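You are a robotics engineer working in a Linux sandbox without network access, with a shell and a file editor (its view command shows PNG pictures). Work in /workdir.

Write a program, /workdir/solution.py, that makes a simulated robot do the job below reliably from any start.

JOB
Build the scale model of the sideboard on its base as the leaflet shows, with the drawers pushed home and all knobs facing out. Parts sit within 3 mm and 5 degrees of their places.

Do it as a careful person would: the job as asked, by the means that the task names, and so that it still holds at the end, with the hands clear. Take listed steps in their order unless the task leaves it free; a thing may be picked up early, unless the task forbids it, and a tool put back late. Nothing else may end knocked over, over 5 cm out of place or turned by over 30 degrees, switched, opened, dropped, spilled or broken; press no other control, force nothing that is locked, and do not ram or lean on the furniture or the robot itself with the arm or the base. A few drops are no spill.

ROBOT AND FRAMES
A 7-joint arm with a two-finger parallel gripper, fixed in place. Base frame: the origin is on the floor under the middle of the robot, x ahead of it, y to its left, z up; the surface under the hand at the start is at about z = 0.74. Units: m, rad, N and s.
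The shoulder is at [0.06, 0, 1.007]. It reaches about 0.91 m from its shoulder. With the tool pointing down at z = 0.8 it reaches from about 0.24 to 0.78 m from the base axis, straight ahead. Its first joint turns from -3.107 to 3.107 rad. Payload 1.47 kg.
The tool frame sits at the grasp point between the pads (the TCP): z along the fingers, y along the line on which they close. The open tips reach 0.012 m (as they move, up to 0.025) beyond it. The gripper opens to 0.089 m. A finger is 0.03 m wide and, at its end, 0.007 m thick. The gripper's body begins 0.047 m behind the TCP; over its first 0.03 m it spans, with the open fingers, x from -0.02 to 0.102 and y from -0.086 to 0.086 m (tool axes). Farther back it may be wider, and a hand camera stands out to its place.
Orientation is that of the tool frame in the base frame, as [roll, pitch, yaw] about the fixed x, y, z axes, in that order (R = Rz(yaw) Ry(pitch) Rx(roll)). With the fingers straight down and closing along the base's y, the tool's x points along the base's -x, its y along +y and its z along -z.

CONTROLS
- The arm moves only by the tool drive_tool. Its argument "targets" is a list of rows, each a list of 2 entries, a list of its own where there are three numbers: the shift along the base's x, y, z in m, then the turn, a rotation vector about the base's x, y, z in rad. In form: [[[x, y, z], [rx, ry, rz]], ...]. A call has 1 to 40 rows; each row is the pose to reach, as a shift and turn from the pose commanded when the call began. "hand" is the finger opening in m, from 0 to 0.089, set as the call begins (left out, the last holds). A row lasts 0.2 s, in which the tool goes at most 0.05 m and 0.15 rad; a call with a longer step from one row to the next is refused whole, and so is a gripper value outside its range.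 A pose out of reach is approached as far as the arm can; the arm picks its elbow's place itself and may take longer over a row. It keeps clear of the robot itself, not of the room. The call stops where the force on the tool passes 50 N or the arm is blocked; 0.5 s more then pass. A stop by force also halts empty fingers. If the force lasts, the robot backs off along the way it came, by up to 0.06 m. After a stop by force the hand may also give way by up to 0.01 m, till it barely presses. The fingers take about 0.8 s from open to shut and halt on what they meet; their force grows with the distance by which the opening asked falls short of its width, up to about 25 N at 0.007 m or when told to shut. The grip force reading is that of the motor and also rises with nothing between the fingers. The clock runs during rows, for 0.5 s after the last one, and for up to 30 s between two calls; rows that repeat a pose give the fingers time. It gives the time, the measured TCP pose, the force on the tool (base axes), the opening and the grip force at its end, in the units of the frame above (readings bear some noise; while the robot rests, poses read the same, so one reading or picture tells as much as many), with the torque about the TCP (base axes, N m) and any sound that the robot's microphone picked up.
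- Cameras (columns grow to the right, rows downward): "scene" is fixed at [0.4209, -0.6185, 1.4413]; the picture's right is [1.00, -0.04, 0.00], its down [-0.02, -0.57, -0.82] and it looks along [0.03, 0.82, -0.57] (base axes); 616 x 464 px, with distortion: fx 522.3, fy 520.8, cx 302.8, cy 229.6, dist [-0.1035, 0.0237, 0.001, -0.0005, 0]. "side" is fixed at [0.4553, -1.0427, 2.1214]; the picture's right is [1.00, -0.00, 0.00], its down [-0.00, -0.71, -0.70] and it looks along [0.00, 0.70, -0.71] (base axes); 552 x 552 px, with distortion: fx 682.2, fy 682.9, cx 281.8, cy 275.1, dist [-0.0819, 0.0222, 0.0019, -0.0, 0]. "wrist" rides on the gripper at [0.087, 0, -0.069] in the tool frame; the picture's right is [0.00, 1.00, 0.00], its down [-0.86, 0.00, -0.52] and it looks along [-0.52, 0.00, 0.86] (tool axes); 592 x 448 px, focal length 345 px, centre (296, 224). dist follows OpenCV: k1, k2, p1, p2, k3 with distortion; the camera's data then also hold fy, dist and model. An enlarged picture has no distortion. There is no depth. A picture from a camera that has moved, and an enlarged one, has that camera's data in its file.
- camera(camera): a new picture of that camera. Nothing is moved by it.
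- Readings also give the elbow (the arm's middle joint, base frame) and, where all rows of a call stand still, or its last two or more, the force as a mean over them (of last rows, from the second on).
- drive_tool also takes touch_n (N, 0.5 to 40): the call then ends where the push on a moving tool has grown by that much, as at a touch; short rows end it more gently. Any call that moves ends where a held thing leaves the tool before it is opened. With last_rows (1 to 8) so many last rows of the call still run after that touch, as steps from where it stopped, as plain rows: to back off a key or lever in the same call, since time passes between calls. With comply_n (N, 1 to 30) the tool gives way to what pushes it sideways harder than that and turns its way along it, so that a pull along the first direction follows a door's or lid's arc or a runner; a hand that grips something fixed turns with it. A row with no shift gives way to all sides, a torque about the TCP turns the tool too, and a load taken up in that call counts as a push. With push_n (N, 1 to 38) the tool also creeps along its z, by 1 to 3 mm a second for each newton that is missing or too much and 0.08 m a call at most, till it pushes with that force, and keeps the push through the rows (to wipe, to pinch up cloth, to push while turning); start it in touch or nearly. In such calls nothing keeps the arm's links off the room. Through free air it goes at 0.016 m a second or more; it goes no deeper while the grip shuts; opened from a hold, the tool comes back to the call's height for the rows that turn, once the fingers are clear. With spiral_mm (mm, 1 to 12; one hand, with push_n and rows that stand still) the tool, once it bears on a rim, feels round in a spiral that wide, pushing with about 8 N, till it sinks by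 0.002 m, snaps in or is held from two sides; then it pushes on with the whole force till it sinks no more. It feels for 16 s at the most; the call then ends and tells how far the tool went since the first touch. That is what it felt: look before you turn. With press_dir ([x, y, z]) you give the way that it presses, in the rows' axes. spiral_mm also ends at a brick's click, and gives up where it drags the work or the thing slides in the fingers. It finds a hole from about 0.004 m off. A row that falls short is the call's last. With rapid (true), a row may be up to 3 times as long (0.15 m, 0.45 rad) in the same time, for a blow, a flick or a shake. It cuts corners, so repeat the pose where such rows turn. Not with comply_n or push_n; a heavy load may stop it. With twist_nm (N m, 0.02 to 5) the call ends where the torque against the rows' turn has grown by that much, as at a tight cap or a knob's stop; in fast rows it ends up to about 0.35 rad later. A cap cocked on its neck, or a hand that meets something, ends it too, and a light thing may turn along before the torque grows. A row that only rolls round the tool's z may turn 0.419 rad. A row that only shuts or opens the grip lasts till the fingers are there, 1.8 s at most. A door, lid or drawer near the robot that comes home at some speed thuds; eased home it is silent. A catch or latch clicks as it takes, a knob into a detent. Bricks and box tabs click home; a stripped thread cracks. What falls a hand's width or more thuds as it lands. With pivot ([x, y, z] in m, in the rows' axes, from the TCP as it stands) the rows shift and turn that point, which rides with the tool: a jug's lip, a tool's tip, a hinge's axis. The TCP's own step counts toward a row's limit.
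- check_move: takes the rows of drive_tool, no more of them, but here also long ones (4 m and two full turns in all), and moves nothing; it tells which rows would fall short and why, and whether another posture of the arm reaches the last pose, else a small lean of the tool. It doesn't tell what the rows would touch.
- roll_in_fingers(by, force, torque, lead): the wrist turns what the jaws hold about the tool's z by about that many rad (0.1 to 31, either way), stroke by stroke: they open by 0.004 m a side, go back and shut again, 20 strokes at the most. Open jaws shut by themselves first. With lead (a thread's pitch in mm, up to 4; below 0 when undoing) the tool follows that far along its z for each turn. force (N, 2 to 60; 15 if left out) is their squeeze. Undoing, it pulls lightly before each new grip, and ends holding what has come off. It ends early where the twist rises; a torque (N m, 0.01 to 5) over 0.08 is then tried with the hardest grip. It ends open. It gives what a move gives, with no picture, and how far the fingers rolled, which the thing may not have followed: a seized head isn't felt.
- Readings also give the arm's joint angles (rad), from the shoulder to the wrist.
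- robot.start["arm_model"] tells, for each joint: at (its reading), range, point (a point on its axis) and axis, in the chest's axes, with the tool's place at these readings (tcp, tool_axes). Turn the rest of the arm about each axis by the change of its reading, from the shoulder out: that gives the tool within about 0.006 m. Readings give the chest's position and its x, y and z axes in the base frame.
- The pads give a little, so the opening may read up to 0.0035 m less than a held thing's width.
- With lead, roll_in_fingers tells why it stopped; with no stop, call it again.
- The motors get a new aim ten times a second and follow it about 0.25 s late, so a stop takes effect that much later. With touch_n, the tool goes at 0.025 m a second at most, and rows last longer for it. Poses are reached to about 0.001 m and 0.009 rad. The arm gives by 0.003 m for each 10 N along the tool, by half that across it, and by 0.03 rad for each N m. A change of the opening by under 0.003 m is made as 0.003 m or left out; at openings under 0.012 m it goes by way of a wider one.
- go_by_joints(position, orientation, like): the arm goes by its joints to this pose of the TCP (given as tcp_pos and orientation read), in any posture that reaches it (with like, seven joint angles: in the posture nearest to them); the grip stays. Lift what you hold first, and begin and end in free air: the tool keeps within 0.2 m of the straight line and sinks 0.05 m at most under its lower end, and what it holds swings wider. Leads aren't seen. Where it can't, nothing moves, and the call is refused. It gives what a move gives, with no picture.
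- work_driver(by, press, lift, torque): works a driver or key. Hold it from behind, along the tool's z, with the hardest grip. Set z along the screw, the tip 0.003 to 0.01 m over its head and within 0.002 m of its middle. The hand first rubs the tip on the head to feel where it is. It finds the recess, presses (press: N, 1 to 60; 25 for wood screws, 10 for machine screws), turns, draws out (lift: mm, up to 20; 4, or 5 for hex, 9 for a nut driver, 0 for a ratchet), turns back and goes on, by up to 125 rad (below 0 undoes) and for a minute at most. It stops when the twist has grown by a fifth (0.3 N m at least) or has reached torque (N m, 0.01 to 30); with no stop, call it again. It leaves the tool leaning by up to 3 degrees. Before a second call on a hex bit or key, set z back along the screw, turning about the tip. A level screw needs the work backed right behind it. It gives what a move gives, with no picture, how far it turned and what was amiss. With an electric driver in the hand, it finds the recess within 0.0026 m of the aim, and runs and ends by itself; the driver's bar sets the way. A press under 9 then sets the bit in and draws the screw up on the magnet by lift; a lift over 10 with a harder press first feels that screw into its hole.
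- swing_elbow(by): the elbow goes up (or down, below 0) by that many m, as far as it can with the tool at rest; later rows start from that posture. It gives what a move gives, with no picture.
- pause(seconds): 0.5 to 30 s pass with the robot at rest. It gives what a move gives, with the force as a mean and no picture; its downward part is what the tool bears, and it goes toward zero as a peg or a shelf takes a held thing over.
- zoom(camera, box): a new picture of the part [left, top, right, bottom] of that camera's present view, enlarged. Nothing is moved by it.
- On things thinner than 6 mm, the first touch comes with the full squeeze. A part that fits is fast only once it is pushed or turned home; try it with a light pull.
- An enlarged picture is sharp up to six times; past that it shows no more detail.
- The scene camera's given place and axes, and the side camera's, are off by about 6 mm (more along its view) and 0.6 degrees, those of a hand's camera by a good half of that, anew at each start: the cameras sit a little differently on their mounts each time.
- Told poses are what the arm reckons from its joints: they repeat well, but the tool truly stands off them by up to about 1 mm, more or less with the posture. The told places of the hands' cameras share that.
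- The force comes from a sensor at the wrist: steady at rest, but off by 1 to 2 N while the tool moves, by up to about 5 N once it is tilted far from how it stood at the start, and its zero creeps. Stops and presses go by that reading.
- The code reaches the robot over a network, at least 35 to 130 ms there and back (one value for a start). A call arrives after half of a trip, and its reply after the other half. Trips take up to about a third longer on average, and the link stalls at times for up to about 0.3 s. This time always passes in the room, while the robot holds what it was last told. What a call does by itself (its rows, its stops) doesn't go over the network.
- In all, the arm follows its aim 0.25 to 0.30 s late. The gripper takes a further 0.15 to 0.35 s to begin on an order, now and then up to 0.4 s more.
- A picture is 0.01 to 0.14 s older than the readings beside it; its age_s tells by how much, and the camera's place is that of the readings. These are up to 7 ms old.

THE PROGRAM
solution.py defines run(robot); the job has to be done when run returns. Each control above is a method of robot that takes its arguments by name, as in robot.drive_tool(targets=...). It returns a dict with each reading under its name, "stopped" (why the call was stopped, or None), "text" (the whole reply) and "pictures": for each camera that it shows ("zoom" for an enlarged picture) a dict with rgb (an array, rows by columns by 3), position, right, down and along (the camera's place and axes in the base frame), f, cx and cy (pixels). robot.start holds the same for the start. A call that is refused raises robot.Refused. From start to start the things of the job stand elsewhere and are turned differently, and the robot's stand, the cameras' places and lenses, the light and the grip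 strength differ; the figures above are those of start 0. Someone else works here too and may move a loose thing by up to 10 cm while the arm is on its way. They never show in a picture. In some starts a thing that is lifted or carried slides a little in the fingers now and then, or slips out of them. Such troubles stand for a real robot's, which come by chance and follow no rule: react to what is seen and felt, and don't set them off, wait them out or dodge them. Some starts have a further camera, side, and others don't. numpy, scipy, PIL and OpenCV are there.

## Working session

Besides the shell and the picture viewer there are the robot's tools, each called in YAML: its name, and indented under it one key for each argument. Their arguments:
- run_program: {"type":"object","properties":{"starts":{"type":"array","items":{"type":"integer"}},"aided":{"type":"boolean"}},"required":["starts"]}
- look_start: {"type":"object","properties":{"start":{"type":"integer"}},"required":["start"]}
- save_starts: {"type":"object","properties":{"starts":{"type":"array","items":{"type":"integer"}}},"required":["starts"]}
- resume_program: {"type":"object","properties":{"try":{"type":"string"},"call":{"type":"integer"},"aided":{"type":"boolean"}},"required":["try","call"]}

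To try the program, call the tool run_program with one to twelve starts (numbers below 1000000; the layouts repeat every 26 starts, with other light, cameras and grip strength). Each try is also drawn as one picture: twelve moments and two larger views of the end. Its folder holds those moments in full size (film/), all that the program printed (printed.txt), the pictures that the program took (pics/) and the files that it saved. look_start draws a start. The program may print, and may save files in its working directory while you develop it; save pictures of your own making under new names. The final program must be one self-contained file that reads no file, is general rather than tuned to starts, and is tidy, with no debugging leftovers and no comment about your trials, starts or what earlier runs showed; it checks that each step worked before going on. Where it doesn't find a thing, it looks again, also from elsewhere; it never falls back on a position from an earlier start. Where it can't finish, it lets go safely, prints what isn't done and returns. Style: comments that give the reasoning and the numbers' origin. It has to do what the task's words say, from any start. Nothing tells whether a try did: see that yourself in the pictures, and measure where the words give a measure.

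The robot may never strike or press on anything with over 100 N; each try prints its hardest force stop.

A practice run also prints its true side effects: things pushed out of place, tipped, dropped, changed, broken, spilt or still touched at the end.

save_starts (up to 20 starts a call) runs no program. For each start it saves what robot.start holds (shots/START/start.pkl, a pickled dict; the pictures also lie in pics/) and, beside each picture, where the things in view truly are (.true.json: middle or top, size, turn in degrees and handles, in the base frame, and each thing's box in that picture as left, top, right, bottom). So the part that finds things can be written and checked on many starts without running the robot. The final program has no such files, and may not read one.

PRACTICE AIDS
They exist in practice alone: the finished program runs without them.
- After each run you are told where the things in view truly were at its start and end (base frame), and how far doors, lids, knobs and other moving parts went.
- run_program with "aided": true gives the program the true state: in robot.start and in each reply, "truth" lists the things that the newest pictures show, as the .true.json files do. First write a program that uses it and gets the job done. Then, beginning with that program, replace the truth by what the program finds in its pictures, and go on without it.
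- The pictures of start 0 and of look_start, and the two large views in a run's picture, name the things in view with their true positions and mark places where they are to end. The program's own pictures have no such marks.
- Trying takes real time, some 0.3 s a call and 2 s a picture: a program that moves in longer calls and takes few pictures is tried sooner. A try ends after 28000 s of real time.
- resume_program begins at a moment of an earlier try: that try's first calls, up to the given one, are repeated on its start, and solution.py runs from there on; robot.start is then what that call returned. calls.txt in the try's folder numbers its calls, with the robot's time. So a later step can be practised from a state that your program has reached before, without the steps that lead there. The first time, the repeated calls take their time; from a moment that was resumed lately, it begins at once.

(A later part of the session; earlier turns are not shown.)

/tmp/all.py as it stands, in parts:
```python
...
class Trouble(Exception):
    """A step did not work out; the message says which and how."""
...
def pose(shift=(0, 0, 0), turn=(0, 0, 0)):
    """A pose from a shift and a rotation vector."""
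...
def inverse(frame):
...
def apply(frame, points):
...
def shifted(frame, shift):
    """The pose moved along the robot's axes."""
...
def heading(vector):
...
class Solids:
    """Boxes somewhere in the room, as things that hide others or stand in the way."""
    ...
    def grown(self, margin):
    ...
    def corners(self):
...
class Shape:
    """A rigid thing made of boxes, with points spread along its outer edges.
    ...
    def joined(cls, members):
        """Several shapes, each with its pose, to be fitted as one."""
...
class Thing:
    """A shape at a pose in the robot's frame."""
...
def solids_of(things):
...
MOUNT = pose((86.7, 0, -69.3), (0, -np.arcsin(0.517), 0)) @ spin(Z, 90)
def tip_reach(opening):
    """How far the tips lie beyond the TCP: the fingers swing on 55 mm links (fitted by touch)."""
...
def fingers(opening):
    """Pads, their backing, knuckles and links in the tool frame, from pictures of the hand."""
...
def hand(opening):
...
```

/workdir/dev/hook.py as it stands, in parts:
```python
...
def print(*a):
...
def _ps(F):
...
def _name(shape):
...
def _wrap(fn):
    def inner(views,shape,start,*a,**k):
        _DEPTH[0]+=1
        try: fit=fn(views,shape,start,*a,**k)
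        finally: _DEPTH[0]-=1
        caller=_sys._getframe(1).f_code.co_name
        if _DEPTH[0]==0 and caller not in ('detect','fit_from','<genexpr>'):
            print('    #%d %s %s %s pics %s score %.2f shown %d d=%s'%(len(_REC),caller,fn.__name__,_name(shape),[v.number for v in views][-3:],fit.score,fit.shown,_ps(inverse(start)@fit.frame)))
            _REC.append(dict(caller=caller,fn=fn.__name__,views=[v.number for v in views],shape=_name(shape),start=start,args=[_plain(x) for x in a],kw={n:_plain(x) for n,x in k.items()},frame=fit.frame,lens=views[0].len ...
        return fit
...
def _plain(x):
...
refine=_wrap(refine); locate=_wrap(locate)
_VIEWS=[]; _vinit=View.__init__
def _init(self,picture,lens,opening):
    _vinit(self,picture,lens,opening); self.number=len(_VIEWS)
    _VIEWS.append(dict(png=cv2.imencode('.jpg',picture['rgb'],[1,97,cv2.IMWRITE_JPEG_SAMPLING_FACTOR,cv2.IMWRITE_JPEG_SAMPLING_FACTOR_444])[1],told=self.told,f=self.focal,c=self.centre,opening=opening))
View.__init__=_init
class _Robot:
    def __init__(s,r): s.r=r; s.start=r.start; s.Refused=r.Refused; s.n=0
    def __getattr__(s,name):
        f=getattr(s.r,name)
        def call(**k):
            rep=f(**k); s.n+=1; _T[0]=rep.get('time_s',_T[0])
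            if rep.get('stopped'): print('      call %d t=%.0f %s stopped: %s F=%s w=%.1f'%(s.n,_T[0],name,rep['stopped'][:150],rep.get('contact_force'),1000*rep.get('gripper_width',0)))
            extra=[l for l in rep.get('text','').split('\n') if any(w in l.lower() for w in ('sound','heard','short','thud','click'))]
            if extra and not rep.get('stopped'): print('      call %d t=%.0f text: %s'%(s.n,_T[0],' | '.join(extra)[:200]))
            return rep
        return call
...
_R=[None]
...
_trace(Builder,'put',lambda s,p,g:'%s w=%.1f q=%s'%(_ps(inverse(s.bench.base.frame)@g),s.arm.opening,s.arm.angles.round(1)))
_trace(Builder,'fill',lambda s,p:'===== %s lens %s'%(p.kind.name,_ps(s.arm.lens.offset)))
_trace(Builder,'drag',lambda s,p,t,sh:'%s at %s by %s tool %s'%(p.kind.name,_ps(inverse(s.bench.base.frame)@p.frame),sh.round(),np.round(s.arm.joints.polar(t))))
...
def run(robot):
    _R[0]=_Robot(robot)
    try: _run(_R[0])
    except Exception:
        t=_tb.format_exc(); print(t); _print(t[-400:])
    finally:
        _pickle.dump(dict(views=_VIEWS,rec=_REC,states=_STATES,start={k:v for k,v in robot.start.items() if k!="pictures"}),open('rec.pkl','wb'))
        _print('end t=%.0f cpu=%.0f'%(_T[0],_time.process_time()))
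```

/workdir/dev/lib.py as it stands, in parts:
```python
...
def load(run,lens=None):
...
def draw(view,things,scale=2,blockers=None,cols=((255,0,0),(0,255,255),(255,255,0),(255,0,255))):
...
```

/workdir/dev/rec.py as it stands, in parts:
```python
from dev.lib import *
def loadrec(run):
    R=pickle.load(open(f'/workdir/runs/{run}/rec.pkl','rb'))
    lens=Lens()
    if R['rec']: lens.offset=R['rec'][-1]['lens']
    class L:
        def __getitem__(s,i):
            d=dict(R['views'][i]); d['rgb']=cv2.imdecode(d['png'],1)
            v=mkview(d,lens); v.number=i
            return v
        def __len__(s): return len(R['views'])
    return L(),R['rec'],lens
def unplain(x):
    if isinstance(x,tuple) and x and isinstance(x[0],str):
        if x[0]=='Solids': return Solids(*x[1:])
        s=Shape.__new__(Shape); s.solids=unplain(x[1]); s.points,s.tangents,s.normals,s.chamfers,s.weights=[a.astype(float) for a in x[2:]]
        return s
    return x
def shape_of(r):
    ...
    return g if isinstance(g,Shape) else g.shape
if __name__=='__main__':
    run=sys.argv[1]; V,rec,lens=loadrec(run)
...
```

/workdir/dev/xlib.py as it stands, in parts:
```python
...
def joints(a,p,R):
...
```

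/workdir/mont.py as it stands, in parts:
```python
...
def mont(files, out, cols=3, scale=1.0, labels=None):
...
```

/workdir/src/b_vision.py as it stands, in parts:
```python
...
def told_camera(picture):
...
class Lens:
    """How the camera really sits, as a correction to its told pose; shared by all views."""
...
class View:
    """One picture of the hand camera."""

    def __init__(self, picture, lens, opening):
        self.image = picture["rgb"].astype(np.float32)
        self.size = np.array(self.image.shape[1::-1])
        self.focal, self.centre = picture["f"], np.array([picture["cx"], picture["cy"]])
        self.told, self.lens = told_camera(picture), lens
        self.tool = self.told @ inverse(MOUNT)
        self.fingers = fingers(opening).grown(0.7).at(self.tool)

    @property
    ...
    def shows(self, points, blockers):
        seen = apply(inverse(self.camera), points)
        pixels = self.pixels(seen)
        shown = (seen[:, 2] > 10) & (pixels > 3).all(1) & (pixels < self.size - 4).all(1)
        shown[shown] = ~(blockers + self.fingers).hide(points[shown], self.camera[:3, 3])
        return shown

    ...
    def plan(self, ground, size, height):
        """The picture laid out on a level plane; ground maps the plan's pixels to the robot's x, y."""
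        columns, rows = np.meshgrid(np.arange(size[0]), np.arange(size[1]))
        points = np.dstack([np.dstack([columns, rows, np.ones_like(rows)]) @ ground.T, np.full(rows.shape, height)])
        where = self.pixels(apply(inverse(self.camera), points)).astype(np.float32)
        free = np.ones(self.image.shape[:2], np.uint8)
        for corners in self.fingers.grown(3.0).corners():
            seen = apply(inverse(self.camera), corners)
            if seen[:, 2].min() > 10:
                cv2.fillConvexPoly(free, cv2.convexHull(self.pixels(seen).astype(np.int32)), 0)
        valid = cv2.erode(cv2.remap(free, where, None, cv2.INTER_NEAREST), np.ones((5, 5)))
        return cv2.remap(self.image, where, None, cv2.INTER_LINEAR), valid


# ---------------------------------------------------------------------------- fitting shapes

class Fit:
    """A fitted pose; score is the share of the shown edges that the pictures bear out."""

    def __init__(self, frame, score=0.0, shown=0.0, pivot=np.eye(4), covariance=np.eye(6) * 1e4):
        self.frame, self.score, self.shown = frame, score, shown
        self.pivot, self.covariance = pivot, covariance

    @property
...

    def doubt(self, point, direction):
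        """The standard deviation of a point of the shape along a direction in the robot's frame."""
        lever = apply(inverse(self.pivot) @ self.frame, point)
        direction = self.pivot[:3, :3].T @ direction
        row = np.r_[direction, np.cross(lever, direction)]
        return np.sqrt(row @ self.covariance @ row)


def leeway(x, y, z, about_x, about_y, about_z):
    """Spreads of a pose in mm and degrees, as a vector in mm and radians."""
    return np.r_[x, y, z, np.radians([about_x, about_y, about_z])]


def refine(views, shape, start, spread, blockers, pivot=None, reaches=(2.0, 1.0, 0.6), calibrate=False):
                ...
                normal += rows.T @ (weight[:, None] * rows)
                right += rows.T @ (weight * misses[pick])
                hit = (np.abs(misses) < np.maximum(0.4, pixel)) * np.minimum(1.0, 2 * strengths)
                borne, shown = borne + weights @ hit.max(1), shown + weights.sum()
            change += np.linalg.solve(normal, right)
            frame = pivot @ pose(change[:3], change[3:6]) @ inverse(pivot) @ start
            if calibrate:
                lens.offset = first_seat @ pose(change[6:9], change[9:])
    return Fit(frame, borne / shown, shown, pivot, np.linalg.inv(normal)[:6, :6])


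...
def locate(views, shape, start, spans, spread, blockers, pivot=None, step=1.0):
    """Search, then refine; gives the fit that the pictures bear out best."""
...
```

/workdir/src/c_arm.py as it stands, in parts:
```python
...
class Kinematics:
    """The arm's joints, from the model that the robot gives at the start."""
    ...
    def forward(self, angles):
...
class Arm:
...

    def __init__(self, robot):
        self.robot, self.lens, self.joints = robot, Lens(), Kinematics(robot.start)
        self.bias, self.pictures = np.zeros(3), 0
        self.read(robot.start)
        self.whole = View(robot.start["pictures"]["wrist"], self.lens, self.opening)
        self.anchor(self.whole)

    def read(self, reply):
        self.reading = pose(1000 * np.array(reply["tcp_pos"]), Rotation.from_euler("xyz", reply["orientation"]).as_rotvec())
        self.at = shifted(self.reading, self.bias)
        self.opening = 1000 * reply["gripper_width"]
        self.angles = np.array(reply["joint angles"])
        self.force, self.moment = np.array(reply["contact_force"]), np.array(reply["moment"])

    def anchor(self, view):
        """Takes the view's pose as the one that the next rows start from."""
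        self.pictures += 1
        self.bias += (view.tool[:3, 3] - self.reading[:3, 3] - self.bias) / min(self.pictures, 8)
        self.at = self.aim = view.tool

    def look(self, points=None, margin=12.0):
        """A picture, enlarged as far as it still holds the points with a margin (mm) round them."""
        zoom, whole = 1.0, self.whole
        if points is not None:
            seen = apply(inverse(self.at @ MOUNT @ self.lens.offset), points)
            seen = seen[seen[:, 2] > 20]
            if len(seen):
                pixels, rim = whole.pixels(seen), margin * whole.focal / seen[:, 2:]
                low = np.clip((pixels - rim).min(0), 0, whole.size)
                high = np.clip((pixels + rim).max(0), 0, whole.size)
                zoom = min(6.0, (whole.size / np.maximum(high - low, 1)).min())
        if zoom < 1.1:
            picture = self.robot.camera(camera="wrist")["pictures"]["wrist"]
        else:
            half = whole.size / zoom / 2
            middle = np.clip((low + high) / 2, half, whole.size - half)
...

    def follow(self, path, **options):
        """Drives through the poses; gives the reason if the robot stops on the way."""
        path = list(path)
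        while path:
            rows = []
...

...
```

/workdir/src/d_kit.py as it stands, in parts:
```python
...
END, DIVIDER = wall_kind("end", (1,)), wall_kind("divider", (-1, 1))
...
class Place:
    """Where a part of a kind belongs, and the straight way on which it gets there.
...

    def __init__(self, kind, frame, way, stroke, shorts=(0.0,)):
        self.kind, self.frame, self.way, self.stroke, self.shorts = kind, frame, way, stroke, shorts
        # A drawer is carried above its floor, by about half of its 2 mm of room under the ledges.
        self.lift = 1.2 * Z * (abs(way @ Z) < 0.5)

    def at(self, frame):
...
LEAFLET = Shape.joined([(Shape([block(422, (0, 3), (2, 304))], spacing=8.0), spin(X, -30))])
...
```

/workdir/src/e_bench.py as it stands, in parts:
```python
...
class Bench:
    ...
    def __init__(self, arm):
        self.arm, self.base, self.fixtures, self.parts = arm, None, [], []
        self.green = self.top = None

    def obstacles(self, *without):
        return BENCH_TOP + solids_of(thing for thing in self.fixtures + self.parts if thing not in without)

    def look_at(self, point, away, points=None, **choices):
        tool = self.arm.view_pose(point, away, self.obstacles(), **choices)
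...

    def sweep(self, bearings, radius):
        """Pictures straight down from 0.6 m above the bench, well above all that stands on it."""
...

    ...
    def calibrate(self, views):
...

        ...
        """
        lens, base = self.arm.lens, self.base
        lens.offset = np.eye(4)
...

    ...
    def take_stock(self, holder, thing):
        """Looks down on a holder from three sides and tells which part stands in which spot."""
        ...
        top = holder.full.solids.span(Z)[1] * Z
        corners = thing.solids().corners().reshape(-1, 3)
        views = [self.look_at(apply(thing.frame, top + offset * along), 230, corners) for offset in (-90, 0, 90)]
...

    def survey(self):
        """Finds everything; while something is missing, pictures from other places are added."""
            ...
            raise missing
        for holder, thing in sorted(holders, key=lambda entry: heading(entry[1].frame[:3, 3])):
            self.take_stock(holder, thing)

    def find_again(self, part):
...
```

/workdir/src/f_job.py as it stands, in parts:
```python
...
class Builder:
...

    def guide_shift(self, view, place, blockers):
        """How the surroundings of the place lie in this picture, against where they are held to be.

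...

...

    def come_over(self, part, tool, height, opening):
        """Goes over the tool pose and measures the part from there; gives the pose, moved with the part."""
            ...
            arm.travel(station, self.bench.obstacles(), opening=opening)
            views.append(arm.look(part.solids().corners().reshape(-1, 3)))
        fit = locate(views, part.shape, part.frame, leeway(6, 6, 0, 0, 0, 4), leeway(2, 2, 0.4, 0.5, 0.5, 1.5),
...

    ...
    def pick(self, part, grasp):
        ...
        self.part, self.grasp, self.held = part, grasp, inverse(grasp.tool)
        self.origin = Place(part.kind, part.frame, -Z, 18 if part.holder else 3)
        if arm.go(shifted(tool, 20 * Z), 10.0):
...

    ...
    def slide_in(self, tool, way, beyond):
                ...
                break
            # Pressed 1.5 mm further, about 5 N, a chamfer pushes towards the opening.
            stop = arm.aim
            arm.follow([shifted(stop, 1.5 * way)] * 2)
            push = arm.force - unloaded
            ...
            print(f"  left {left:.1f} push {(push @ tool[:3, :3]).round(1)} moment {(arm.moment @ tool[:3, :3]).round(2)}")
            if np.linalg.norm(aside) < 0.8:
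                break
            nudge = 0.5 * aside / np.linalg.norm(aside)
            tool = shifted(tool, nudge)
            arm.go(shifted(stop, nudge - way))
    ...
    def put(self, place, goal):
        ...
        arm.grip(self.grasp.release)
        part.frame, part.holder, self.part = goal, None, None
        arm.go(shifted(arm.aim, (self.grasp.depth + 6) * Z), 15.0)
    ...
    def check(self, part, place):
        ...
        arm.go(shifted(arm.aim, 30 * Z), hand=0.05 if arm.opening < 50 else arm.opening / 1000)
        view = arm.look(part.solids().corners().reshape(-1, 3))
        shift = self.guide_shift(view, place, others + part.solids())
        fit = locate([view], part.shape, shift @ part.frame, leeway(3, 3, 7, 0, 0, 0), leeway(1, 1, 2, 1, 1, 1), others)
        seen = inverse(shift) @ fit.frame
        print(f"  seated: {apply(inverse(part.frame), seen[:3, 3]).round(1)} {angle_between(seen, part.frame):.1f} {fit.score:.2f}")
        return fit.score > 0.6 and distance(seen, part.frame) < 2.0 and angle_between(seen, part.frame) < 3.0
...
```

```bash
cd /workdir
python3 - <<'EOF'
def sub(f,a,b):
    s=open(f).read(); assert s.count(a)==1,(f,a,s.count(a)); open(f,'w').write(s.replace(a,b))
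sub('src/b_vision.py','''    """One picture of the hand camera."""

    def __init__(self, picture, lens, opening):''','''    """One picture; robot holds the parts of the robot that may be in its way."""

    def __init__(self, picture, lens, robot=Solids()):''')
sub('src/b_vision.py','''        self.told, self.lens = told_camera(picture), lens
        self.tool = self.told @ inverse(MOUNT)
        self.fingers = fingers(opening).grown(0.7).at(self.tool)
''','''        self.told, self.lens, self.robot = told_camera(picture), lens, robot
''')
sub('src/b_vision.py','(blockers + self.fingers).hide','(blockers + self.robot).hide')
sub('src/b_vision.py','self.fingers.grown(3.0)','self.robot.grown(3.0)')
sub('src/b_vision.py','''# ---------------------------------------------------------------------------- fitting shapes
''','''class Camera:
    """One of the robot's cameras. Enlarged pictures have no distortion, so only these are used."""

    def __init__(self, robot, name):
        self.robot, self.name, self.lens = robot, name, Lens()
        self.whole = View(robot.start["pictures"][name], self.lens)

    def picture(self, frame, points, margin):
        """A picture from the told pose, enlarged as far as it holds the points with a margin (mm)."""
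        whole = self.whole
        low, high = np.zeros(2), whole.size
        seen = apply(inverse(frame @ self.lens.offset), np.reshape(points, (-1, 3)))
        seen = seen[seen[:, 2] > 20]
        if len(seen):
            pixels, rim = whole.pixels(seen), margin * whole.focal / seen[:, 2:]
            low, high = np.clip([(pixels - rim).min(0), (pixels + rim).max(0)], 0, whole.size)
        zoom = np.clip((whole.size / np.maximum(high - low, 1)).min(), 1.0, 6.0)
        if zoom < 1.1 and self.name == "wrist":
            return self.robot.camera(camera=self.name)["pictures"][self.name]
        half = whole.size / max(zoom, 1.1) / 2
        middle = np.clip((low + high) / 2, half, whole.size - half)
        box = np.r_[middle - half, middle + half].round().astype(int).tolist()
        return self.robot.zoom(camera=self.name, box=box)["pictures"]["zoom"]


# ---------------------------------------------------------------------------- fitting shapes
''')
sub('src/b_vision.py','''    """One of the robot's cameras. Enlarged pictures have no distortion, so only these are used."""''','''    """One of the cameras. The fixed ones distort, except in enlarged pictures, so they always enlarge."""''')
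s=open('src/b_vision.py').read()
a=s.index('    def doubt('); b=s.index('def leeway')
s=s[:a].rstrip('\n')+'\n\n\n'+s[b:]
s=s.replace('''    def __init__(self, frame, score=0.0, shown=0.0, pivot=np.eye(4), covariance=np.eye(6) * 1e4):
        self.frame, self.score, self.shown = frame, score, shown
        self.pivot, self.covariance = pivot, covariance
''','''    def __init__(self, frame, score=0.0, shown=0.0):
        self.frame, self.score, self.shown = frame, score, shown
''').replace("return Fit(frame, borne / shown, shown, pivot, np.linalg.inv(normal)[:6, :6])","return Fit(frame, borne / shown, shown)")
open('src/b_vision.py','w').write(s)

s=open('src/c_arm.py').read()
a=s.index('    def __init__(self, robot):'); b=s.index('    def follow(')
s=s[:a]+'''    def __init__(self, robot):
        self.robot, self.joints, self.camera = robot, Kinematics(robot.start), Camera(robot, "wrist")
        self.bias, self.pictures = np.zeros(3), 0
        self.read(robot.start)
        self.anchor(robot.start["pictures"]["wrist"])

    def read(self, reply):
        self.reading = pose(1000 * np.array(reply["tcp_pos"]), Rotation.from_euler("xyz", reply["orientation"]).as_rotvec())
        self.at = shifted(self.reading, self.bias)
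        self.opening = 1000 * reply["gripper_width"]
        self.angles = np.array(reply["joint angles"])
        self.force, self.moment = np.array(reply["contact_force"]), np.array(reply["moment"])

    def anchor(self, picture):
        """Takes the pose at which the picture was taken as the one that the next rows start from."""
        self.at = self.aim = told_camera(picture) @ inverse(MOUNT)
        self.pictures += 1
        self.bias += ((self.at - self.reading)[:3, 3] - self.bias) / min(self.pictures, 8)

    def look(self, points=()):
        """A view of the hand camera, enlarged to the points."""
        picture = self.camera.picture(self.at @ MOUNT, points, 12.0)
        self.anchor(picture)
        return View(picture, self.camera.lens, fingers(self.opening).grown(0.7).at(self.at))

    def solids(self):
        """The hand, and the links as bars 130 mm thick: what the arm hides from the fixed cameras."""
        points = self.joints.forward(self.angles)[1]
        whole = hand(self.opening).at(self.at)
        for start, end in itertools.pairwise([points[1] - 300 * Z, points[1], points[3], points[5]]):
            axes = np.linalg.qr(np.c_[end - start, X, Y])[0]
            whole += Solids(axes, (start + end) / 2, (np.linalg.norm(end - start) / 2 + 50, 65, 65))
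        return whole

'''+s[b:]
open('src/c_arm.py','w').write(s)
sub('src/e_bench.py','lens, base = self.arm.lens, self.base','lens, base = self.arm.camera.lens, self.base')
sub('src/e_bench.py','def look_at(self, point, away, points=None, **choices):','def look_at(self, point, away, points=(), **choices):')
sub('src/e_bench.py','''        self.green = self.top = None
''','''        self.green = self.top = None
        self.cameras = [Camera(arm.robot, name) for name in arm.robot.start["pictures"] if name != "wrist"]
''')
sub('src/e_bench.py','''    def sweep(self''','''    def watch(self, points, margin=15.0):
        """A view of the points from each fixed camera."""
        return [View(camera.picture(camera.whole.told, points, margin), camera.lens, self.arm.solids())
                for camera in self.cameras]

    def sweep(self''')
sub('src/e_bench.py','''        for holder, thing in sorted(holders, key=lambda entry: heading(entry[1].frame[:3, 3])):
            self.take_stock(holder, thing)
''','''        outline = solids_of([self.base] + [thing for _, thing in holders]).corners()
        watched = []
        for holder, thing in sorted(holders, key=lambda entry: heading(entry[1].frame[:3, 3])):
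            self.take_stock(holder, thing)
            watched.append(self.watch(outline, 30.0))
        self.cameras = [camera for camera, views in zip(self.cameras, zip(*watched)) if self.settle(camera, views)]
''')
sub('src/e_bench.py','''    def survey(self):''','''    def settle(self, camera, views):
        """Corrects a fixed camera's pose by what the hand camera has found; gives whether that worked."""
        things = [thing for thing in self.fixtures + self.parts if thing.shape is not LEAFLET]
        whole, told = Shape.joined([(thing.shape, thing.frame) for thing in things]), camera.whole.told
        # It is told to within about 6 mm and 0.6 degrees; the search covers three times that.
        fit = locate(views, whole, np.eye(4), leeway(0, 0, 0, 2, 2, 2), leeway(6, 6, 12, 0.5, 0.5, 0.5),
                     self.obstacles(*things), told, step=4.0)
        camera.lens.offset = inverse(told) @ inverse(fit.frame) @ told
        return fit.score > 0.6

    def survey(self):''')

s=open('src/f_job.py').read()
a=s.index('    def guide_shift('); b=s.index('    def come_over(')
s=s[:a]+'''    def look_round(self, part, place, frame):
        """Views of the part, at about this pose, and its place; also the hand's error against the place.

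        The arm's own idea of its pose is off by up to 1 mm, differently in each posture, and the
        fixed cameras' by as much. So each view is first shifted to agree with the things round
        the place. The fixed cameras matter: the hand's camera sees a pinched board edge on.
        """
        points = (part.shape.solids.at(frame) + part.shape.solids.at(place.frame)).corners()
        guides = [thing for thing in self.bench.fixtures + self.bench.parts if thing is not part and thing.firm()]
        guide = Shape.joined([(thing.shape, inverse(place.frame) @ thing.frame) for thing in guides])
        blockers = self.bench.obstacles(part, *guides) + part.shape.solids.at(frame)
        views, errors = [self.arm.look(points)] + self.bench.watch(points), []
        for view in views:
            fit = refine([view], guide, place.frame, leeway(1, 1, 0.3, 0.03, 0.03, 0.15), blockers)
            errors.append(place.frame @ inverse(fit.frame) if fit.score > 0.6 else np.eye(4))
            view.told = errors[-1] @ view.told
        views[0].robot = views[0].robot.at(errors[0])
        return views, errors[0]

    def look_in_hand(self, place):
        """Measures how the part sits between the pads; gives the shift of the place, as the arm reckons."""
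        part = self.part
        views, error = self.look_round(part, place, self.arm.at @ self.held)
        tool, others = error @ self.arm.at, self.bench.obstacles(part)
        pivot = tool @ pose((tip_reach(self.grasp.width) - self.grasp.depth / 2) * Z)
        spread = leeway(1.0, 0.7, 1.0, 0.7, 1.0, 0.7)
        fit = refine(views, part.shape, tool @ self.held, spread, others, pivot)
        # Between flat pads it can only slide along them and turn about their normal.
        slid = locate(views, part.shape, tool @ self.held, leeway(10, 0, 10, 0, 15, 0), spread, others, pivot)
        if slid.score > fit.score + 0.03:
            fit = slid
        if fit.score < 0.55:
            raise Trouble(f"the {part.kind.name} does not sit in the hand as it should")
        self.held, part.frame = inverse(tool) @ fit.frame, fit.frame
        return inverse(error)

'''+s[b:]
a=s.index('        view = arm.look(part.solids().corners().reshape(-1, 3))\n        shift = self.guide_shift'); b=s.index('        print(f"  seated')
s=s[:a]+'''        views, _ = self.look_round(part, place, part.frame)
        fit = locate(views, part.shape, part.frame, leeway(3, 3, 7, 0, 0, 0), leeway(1, 1, 2, 1, 1, 1), others)
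        seen = fit.frame
'''+s[b:]
open('src/f_job.py','w').write(s)
sub('src/f_job.py','''        guides = [thing for thing in self.bench.fixtures + self.bench.parts if thing is not part and thing.firm()]
''','''        guides = [place.holder] if place.holder else [self.bench.base] + [
            wall for wall in self.bench.parts if wall.place and wall.kind in (END, DIVIDER) and wall is not part]
''')
sub('src/f_job.py','''self.origin = Place(part.kind, part.frame, -Z, 18 if part.holder else 3)''','''self.origin = Place(part.kind, part.frame, -Z, 18 if part.holder else 3, holder=part.holder)''')
sub('src/f_job.py','''part.frame, part.holder, self.part = goal, None, None''','''part.frame, part.holder, self.part = goal, place.holder, None''')
sub('src/d_kit.py','''    def __init__(self, kind, frame, way, stroke, shorts=(0.0,)):
        self.kind, self.frame, self.way, self.stroke, self.shorts = kind, frame, way, stroke, shorts
''','''    def __init__(self, kind, frame, way, stroke, shorts=(0.0,), holder=None):
        self.kind, self.frame, self.way, self.stroke, self.shorts, self.holder = kind, frame, way, stroke, shorts, holder
''')
sub('src/f_job.py','''            if np.linalg.norm(aside) < 0.8:
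                break
            nudge = 0.5 * aside / np.linalg.norm(aside)
''','''            if np.linalg.norm(aside) < 0.8 and -push @ way > 1.5:
                break
            nudge = 0.5 * aside / max(np.linalg.norm(aside), 0.8)
''')
sub('src/f_job.py','''            arm.follow([shifted(stop, 1.5 * way)] * 2)''','''            arm.follow([shifted(stop, 2.0 * way)] * 2)''')
sub('src/f_job.py','Pressed 1.5 mm further','Pressed 2 mm further')
# hook
s=open('dev/hook.py').read()
a=s.index('def _init(self'); b=s.index('View.__init__=_init')
s=s[:a]+'''_LENSES=[]
def _init(self,picture,lens,robot=Solids()):
    _vinit(self,picture,lens,robot); self.number=len(_VIEWS)
    if lens not in _LENSES: _LENSES.append(lens)
    _VIEWS.append(dict(png=cv2.imencode('.jpg',picture['rgb'],[1,97,cv2.IMWRITE_JPEG_SAMPLING_FACTOR,cv2.IMWRITE_JPEG_SAMPLING_FACTOR_444])[1],told=self.told,f=self.focal,c=self.centre,robot=_plain(robot),lens=_LENSES.index(lens),call=_R[0].n))
'''+s[b:]
s=s.replace("lens=views[0].lens.offset.copy(),","tolds=[v.told for v in views],")
s=s.replace("states=_STATES,","states=_STATES,lenses=[l.offset for l in _LENSES],calls=_CALLS,")
s=s.replace("_ps(s.arm.lens.offset)","_ps(s.arm.camera.lens.offset)")
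s=s.replace("class _Robot:","_CALLS=[]\nclass _Robot:").replace("_T[0]=rep.get('time_s',_T[0])\n","_T[0]=rep.get('time_s',_T[0])\n            _CALLS.append((s.n,name,k,{a:b for a,b in rep.items() if a not in ('pictures','truth')}))\n")
s=s.replace("if _name(shape)=='guide' else None","if _name(shape)=='guide' and len(shape.points)<4000 else None")
open('dev/hook.py','w').write(s)
s=open('dev/rec.py').read()
a=s.index('def loadrec'); b=s.index('def unplain')
s=s[:a]+'''def loadrec(run):
    R=pickle.load(open(f'/workdir/runs/{run}/rec.pkl','rb'))
    lenses=[Lens() for l in R['lenses']]
    for l,o in zip(lenses,R['lenses']): l.offset=o
    class L:
        def __getitem__(s,i):
            d=R['views'][i]; t=d['told']
            v=View(dict(rgb=cv2.imdecode(d['png'],1),f=d['f'],cx=d['c'][0],cy=d['c'][1],right=t[:3,0],down=t[:3,1],along=t[:3,2],position=t[:3,3]/1000),lenses[d['lens']],unplain(d['robot'])); v.number=i
            return v
        def __len__(s): return len(R['views'])
        def of(s,r):
            vs=[s[i] for i in r['views']]
            for v,t in zip(vs,r['tolds']): v.told=t
            return vs
    return L(),R['rec'],R
'''+s[b:]
a=s.index("if __name__")
s=s[:a]+'''def blockers_of(r): return [unplain(x) for x in r['args'] if isinstance(x,tuple) and isinstance(x[0],str)][0]
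if __name__=='__main__':
    run=sys.argv[1]; V,rec,R=loadrec(run)
    ims=[]
    for a in sys.argv[2:]:
        if a[0]=='r':
            r=rec[int(a[1:])]
            ims+=[draw(v,[Thing(shape_of(r),r['frame'])],1,blockers_of(r)) for v in V.of(r)[-3:]]
        else: ims.append(V[int(a)].image.astype(np.uint8))
    ims=[cv2.resize(i,(592,448)) for i in ims]
    mont(ims,'v/a.png',min(3,len(ims)) if len(ims)!=4 else 2,1.0 if len(ims)<=6 else 0.8)
'''
open('dev/rec.py','w').write(s)
EOF
sed -i 's/arm.look(part.solids().corners().reshape(-1, 3))/arm.look(part.solids().corners())/; s/corners = thing.solids().corners().reshape(-1, 3)/corners = thing.solids().corners()/' src/*.py; grep -n "view.tool\|\.lens" src/*.py | cut -c1-140; ./build.sh dev/hook.py
```

```text
src/b_vision.py:42:        self.told, self.lens, self.robot = told_camera(picture), lens, robot
src/b_vision.py:46:        return self.told @ self.lens.offset
src/b_vision.py:122:        self.robot, self.name, self.lens = robot, name, Lens()
src/b_vision.py:123:        self.whole = View(robot.start["pictures"][name], self.lens)
src/b_vision.py:129:        seen = apply(inverse(frame @ self.lens.offset), np.reshape(points, (-1, 3)))
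src/b_vision.py:171:    lens, first_seat = views[0].lens, views[0].lens.offset
src/c_arm.py:121:        return View(picture, self.camera.lens, fingers(self.opening).grown(0.7).at(self.at))
src/e_bench.py:46:        return [View(camera.picture(camera.whole.told, points, margin), camera.lens, self.arm.solids())
src/e_bench.py:93:        lens, base = self.arm.camera.lens, self.base
src/e_bench.py:202:        camera.lens.offset = inverse(told) @ inverse(fit.frame) @ told
```

run_program:
  starts: [2,4]

```text
start 2: the program ran to its end; ended at 936 s after 617 calls; force stops 0; side effects: none; picture: runs/013_start2/film.png
truly, at the start (base frame, m): model end middle [0.07, 0.483, 0.8], turned -36.0 degrees; model divider middle [0.034, 0.51, 0.8], turned -36.0 degrees; model divider middle [0.108, 0.456, 0.8], turned -36.0 degrees; model divider middle [0.182, 0.401, 0.8], turned -36.0 degrees; model end middle [0.145, 0.428, 0.8], turned 144.0 degrees; wide model shelf middle [0.21, 0.569, 0.761], turned -36.0 degrees; wide model backboard middle [0.655, 0.113, 0.793], turned -45.0 degrees; narrow model shelf middle [0.298, 0.505, 0.761], turned -36.0 degrees; narrow model backboard middle [0.602, 0.06, 0.793], turned -45.0 degrees; narrow model shelf middle [0.355, 0.582, 0.761], turned -36.0 degrees; narrow model backboard middle [0.628, 0.087, 0.793], turned -45.0 degrees; wide model shelf middle [0.267, 0.647, 0.761], turned -36.0 degrees; wide model backboard middle [0.682, 0.14, 0.793], turned -45.0 degrees; model drawer middle [0.642, -0.103, 0.76], turned 52.0 degrees; model drawer middle [0.763, 0.189, 0.76], turned -164.0 degrees; model drawer middle [0.766, -0.031, 0.76], turned -100.0 degrees
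truly, at the end (base frame, m): model end middle [0.328, 0.43, 0.817], turned -45.0 degrees; model divider middle [0.5, 0.257, 0.817], turned -45.0 degrees; model divider middle [0.45, 0.308, 0.817], turned -45.0 degrees; model divider middle [0.399, 0.359, 0.817], turned -45.0 degrees; model end middle [0.571, 0.186, 0.817], turned 135.0 degrees; wide model shelf middle [0.363, 0.395, 0.817], turned -45.0 degrees; wide model backboard middle [0.387, 0.42, 0.817], turned -45.0 degrees; narrow model shelf middle [0.475, 0.283, 0.817], turned 135.0 degrees; narrow model backboard middle [0.449, 0.358, 0.817], turned -45.0 degrees; narrow model shelf middle [0.424, 0.333, 0.817], turned -44.0 degrees; narrow model backboard middle [0.5, 0.307, 0.817], turned -45.0 degrees; wide model shelf middle [0.536, 0.221, 0.817], turned -45.0 degrees; wide model backboard middle [0.561, 0.246, 0.817], turned -45.0 degrees; model drawer middle [0.418, 0.328, 0.792], turned -45.0 degrees; model drawer middle [0.469, 0.276, 0.792], turned -45.0 degrees; model drawer middle [0.418, 0.327, 0.84], turned -45.0 degrees
trouble t=575 the drawer is not where it was
trouble t=599 the arm stopped on its way: stopped in row 5: the held thing left the tool; the commanded pose is now the 
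trouble t=695 the arm stopped on its way: stopped in row 5: the held thing left the tool; the commanded pose is now the 
trouble t=850 the top plank is not where it was
trouble t=882 the arm stopped on its way: stopped in row 9: the held thing left the tool; the commanded pose is now the 
end t=936 cpu=132

start 4: the program ran to its end; ended at 813 s after 540 calls; force stops 0; side effects: none; picture: runs/013_start4/film.png
truly, at the start (base frame, m): model end middle [0.127, 0.43, 0.8], turned -40.0 degrees; model divider middle [0.092, 0.459, 0.8], turned -40.0 degrees; model divider middle [0.163, 0.4, 0.8], turned -40.0 degrees; model divider middle [0.233, 0.341, 0.8], turned -40.0 degrees; model end middle [0.198, 0.37, 0.8], turned 140.0 degrees; wide model shelf middle [0.263, 0.561, 0.761], turned -38.0 degrees; wide model backboard middle [0.723, 0.036, 0.793], turned -42.0 degrees; narrow model shelf middle [0.349, 0.494, 0.761], turned -38.0 degrees; narrow model backboard middle [0.672, -0.021, 0.793], turned -42.0 degrees; narrow model shelf middle [0.408, 0.57, 0.761], turned -38.0 degrees; narrow model backboard middle [0.698, 0.007, 0.793], turned -42.0 degrees; wide model shelf middle [0.323, 0.637, 0.761], turned -38.0 degrees; wide model backboard middle [0.748, 0.064, 0.793], turned -42.0 degrees; model drawer middle [0.845, -0.051, 0.76], turned 55.0 degrees; model drawer middle [0.713, -0.213, 0.76], turned -38.0 degrees; model drawer middle [0.755, 0.207, 0.76], turned 167.0 degrees
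truly, at the end (base frame, m): model end middle [0.398, 0.359, 0.817], turned -45.0 degrees; model divider middle [0.571, 0.186, 0.817], turned -45.0 degrees; model divider middle [0.52, 0.237, 0.817], turned -45.0 degrees; model divider middle [0.469, 0.288, 0.817], turned -45.0 degrees; model end middle [0.642, 0.116, 0.817], turned 135.0 degrees; wide model shelf middle [0.433, 0.325, 0.817], turned -45.0 degrees; wide model backboard middle [0.458, 0.349, 0.817], turned -45.0 degrees; narrow model shelf middle [0.495, 0.263, 0.817], turned -45.0 degrees; narrow model backboard middle [0.519, 0.288, 0.817], turned -45.0 degrees; narrow model shelf middle [0.546, 0.212, 0.817], turned -45.0 degrees; narrow model backboard middle [0.57, 0.237, 0.817], turned -45.0 degrees; wide model shelf middle [0.607, 0.15, 0.817], turned -45.0 degrees; wide model backboard middle [0.632, 0.175, 0.817], turned -45.0 degrees; model drawer middle [0.489, 0.257, 0.84], turned -45.0 degrees; model drawer middle [0.488, 0.257, 0.792], turned -45.0 degrees; model drawer middle [0.539, 0.206, 0.792], turned -45.0 degrees
end t=813 cpu=110
```

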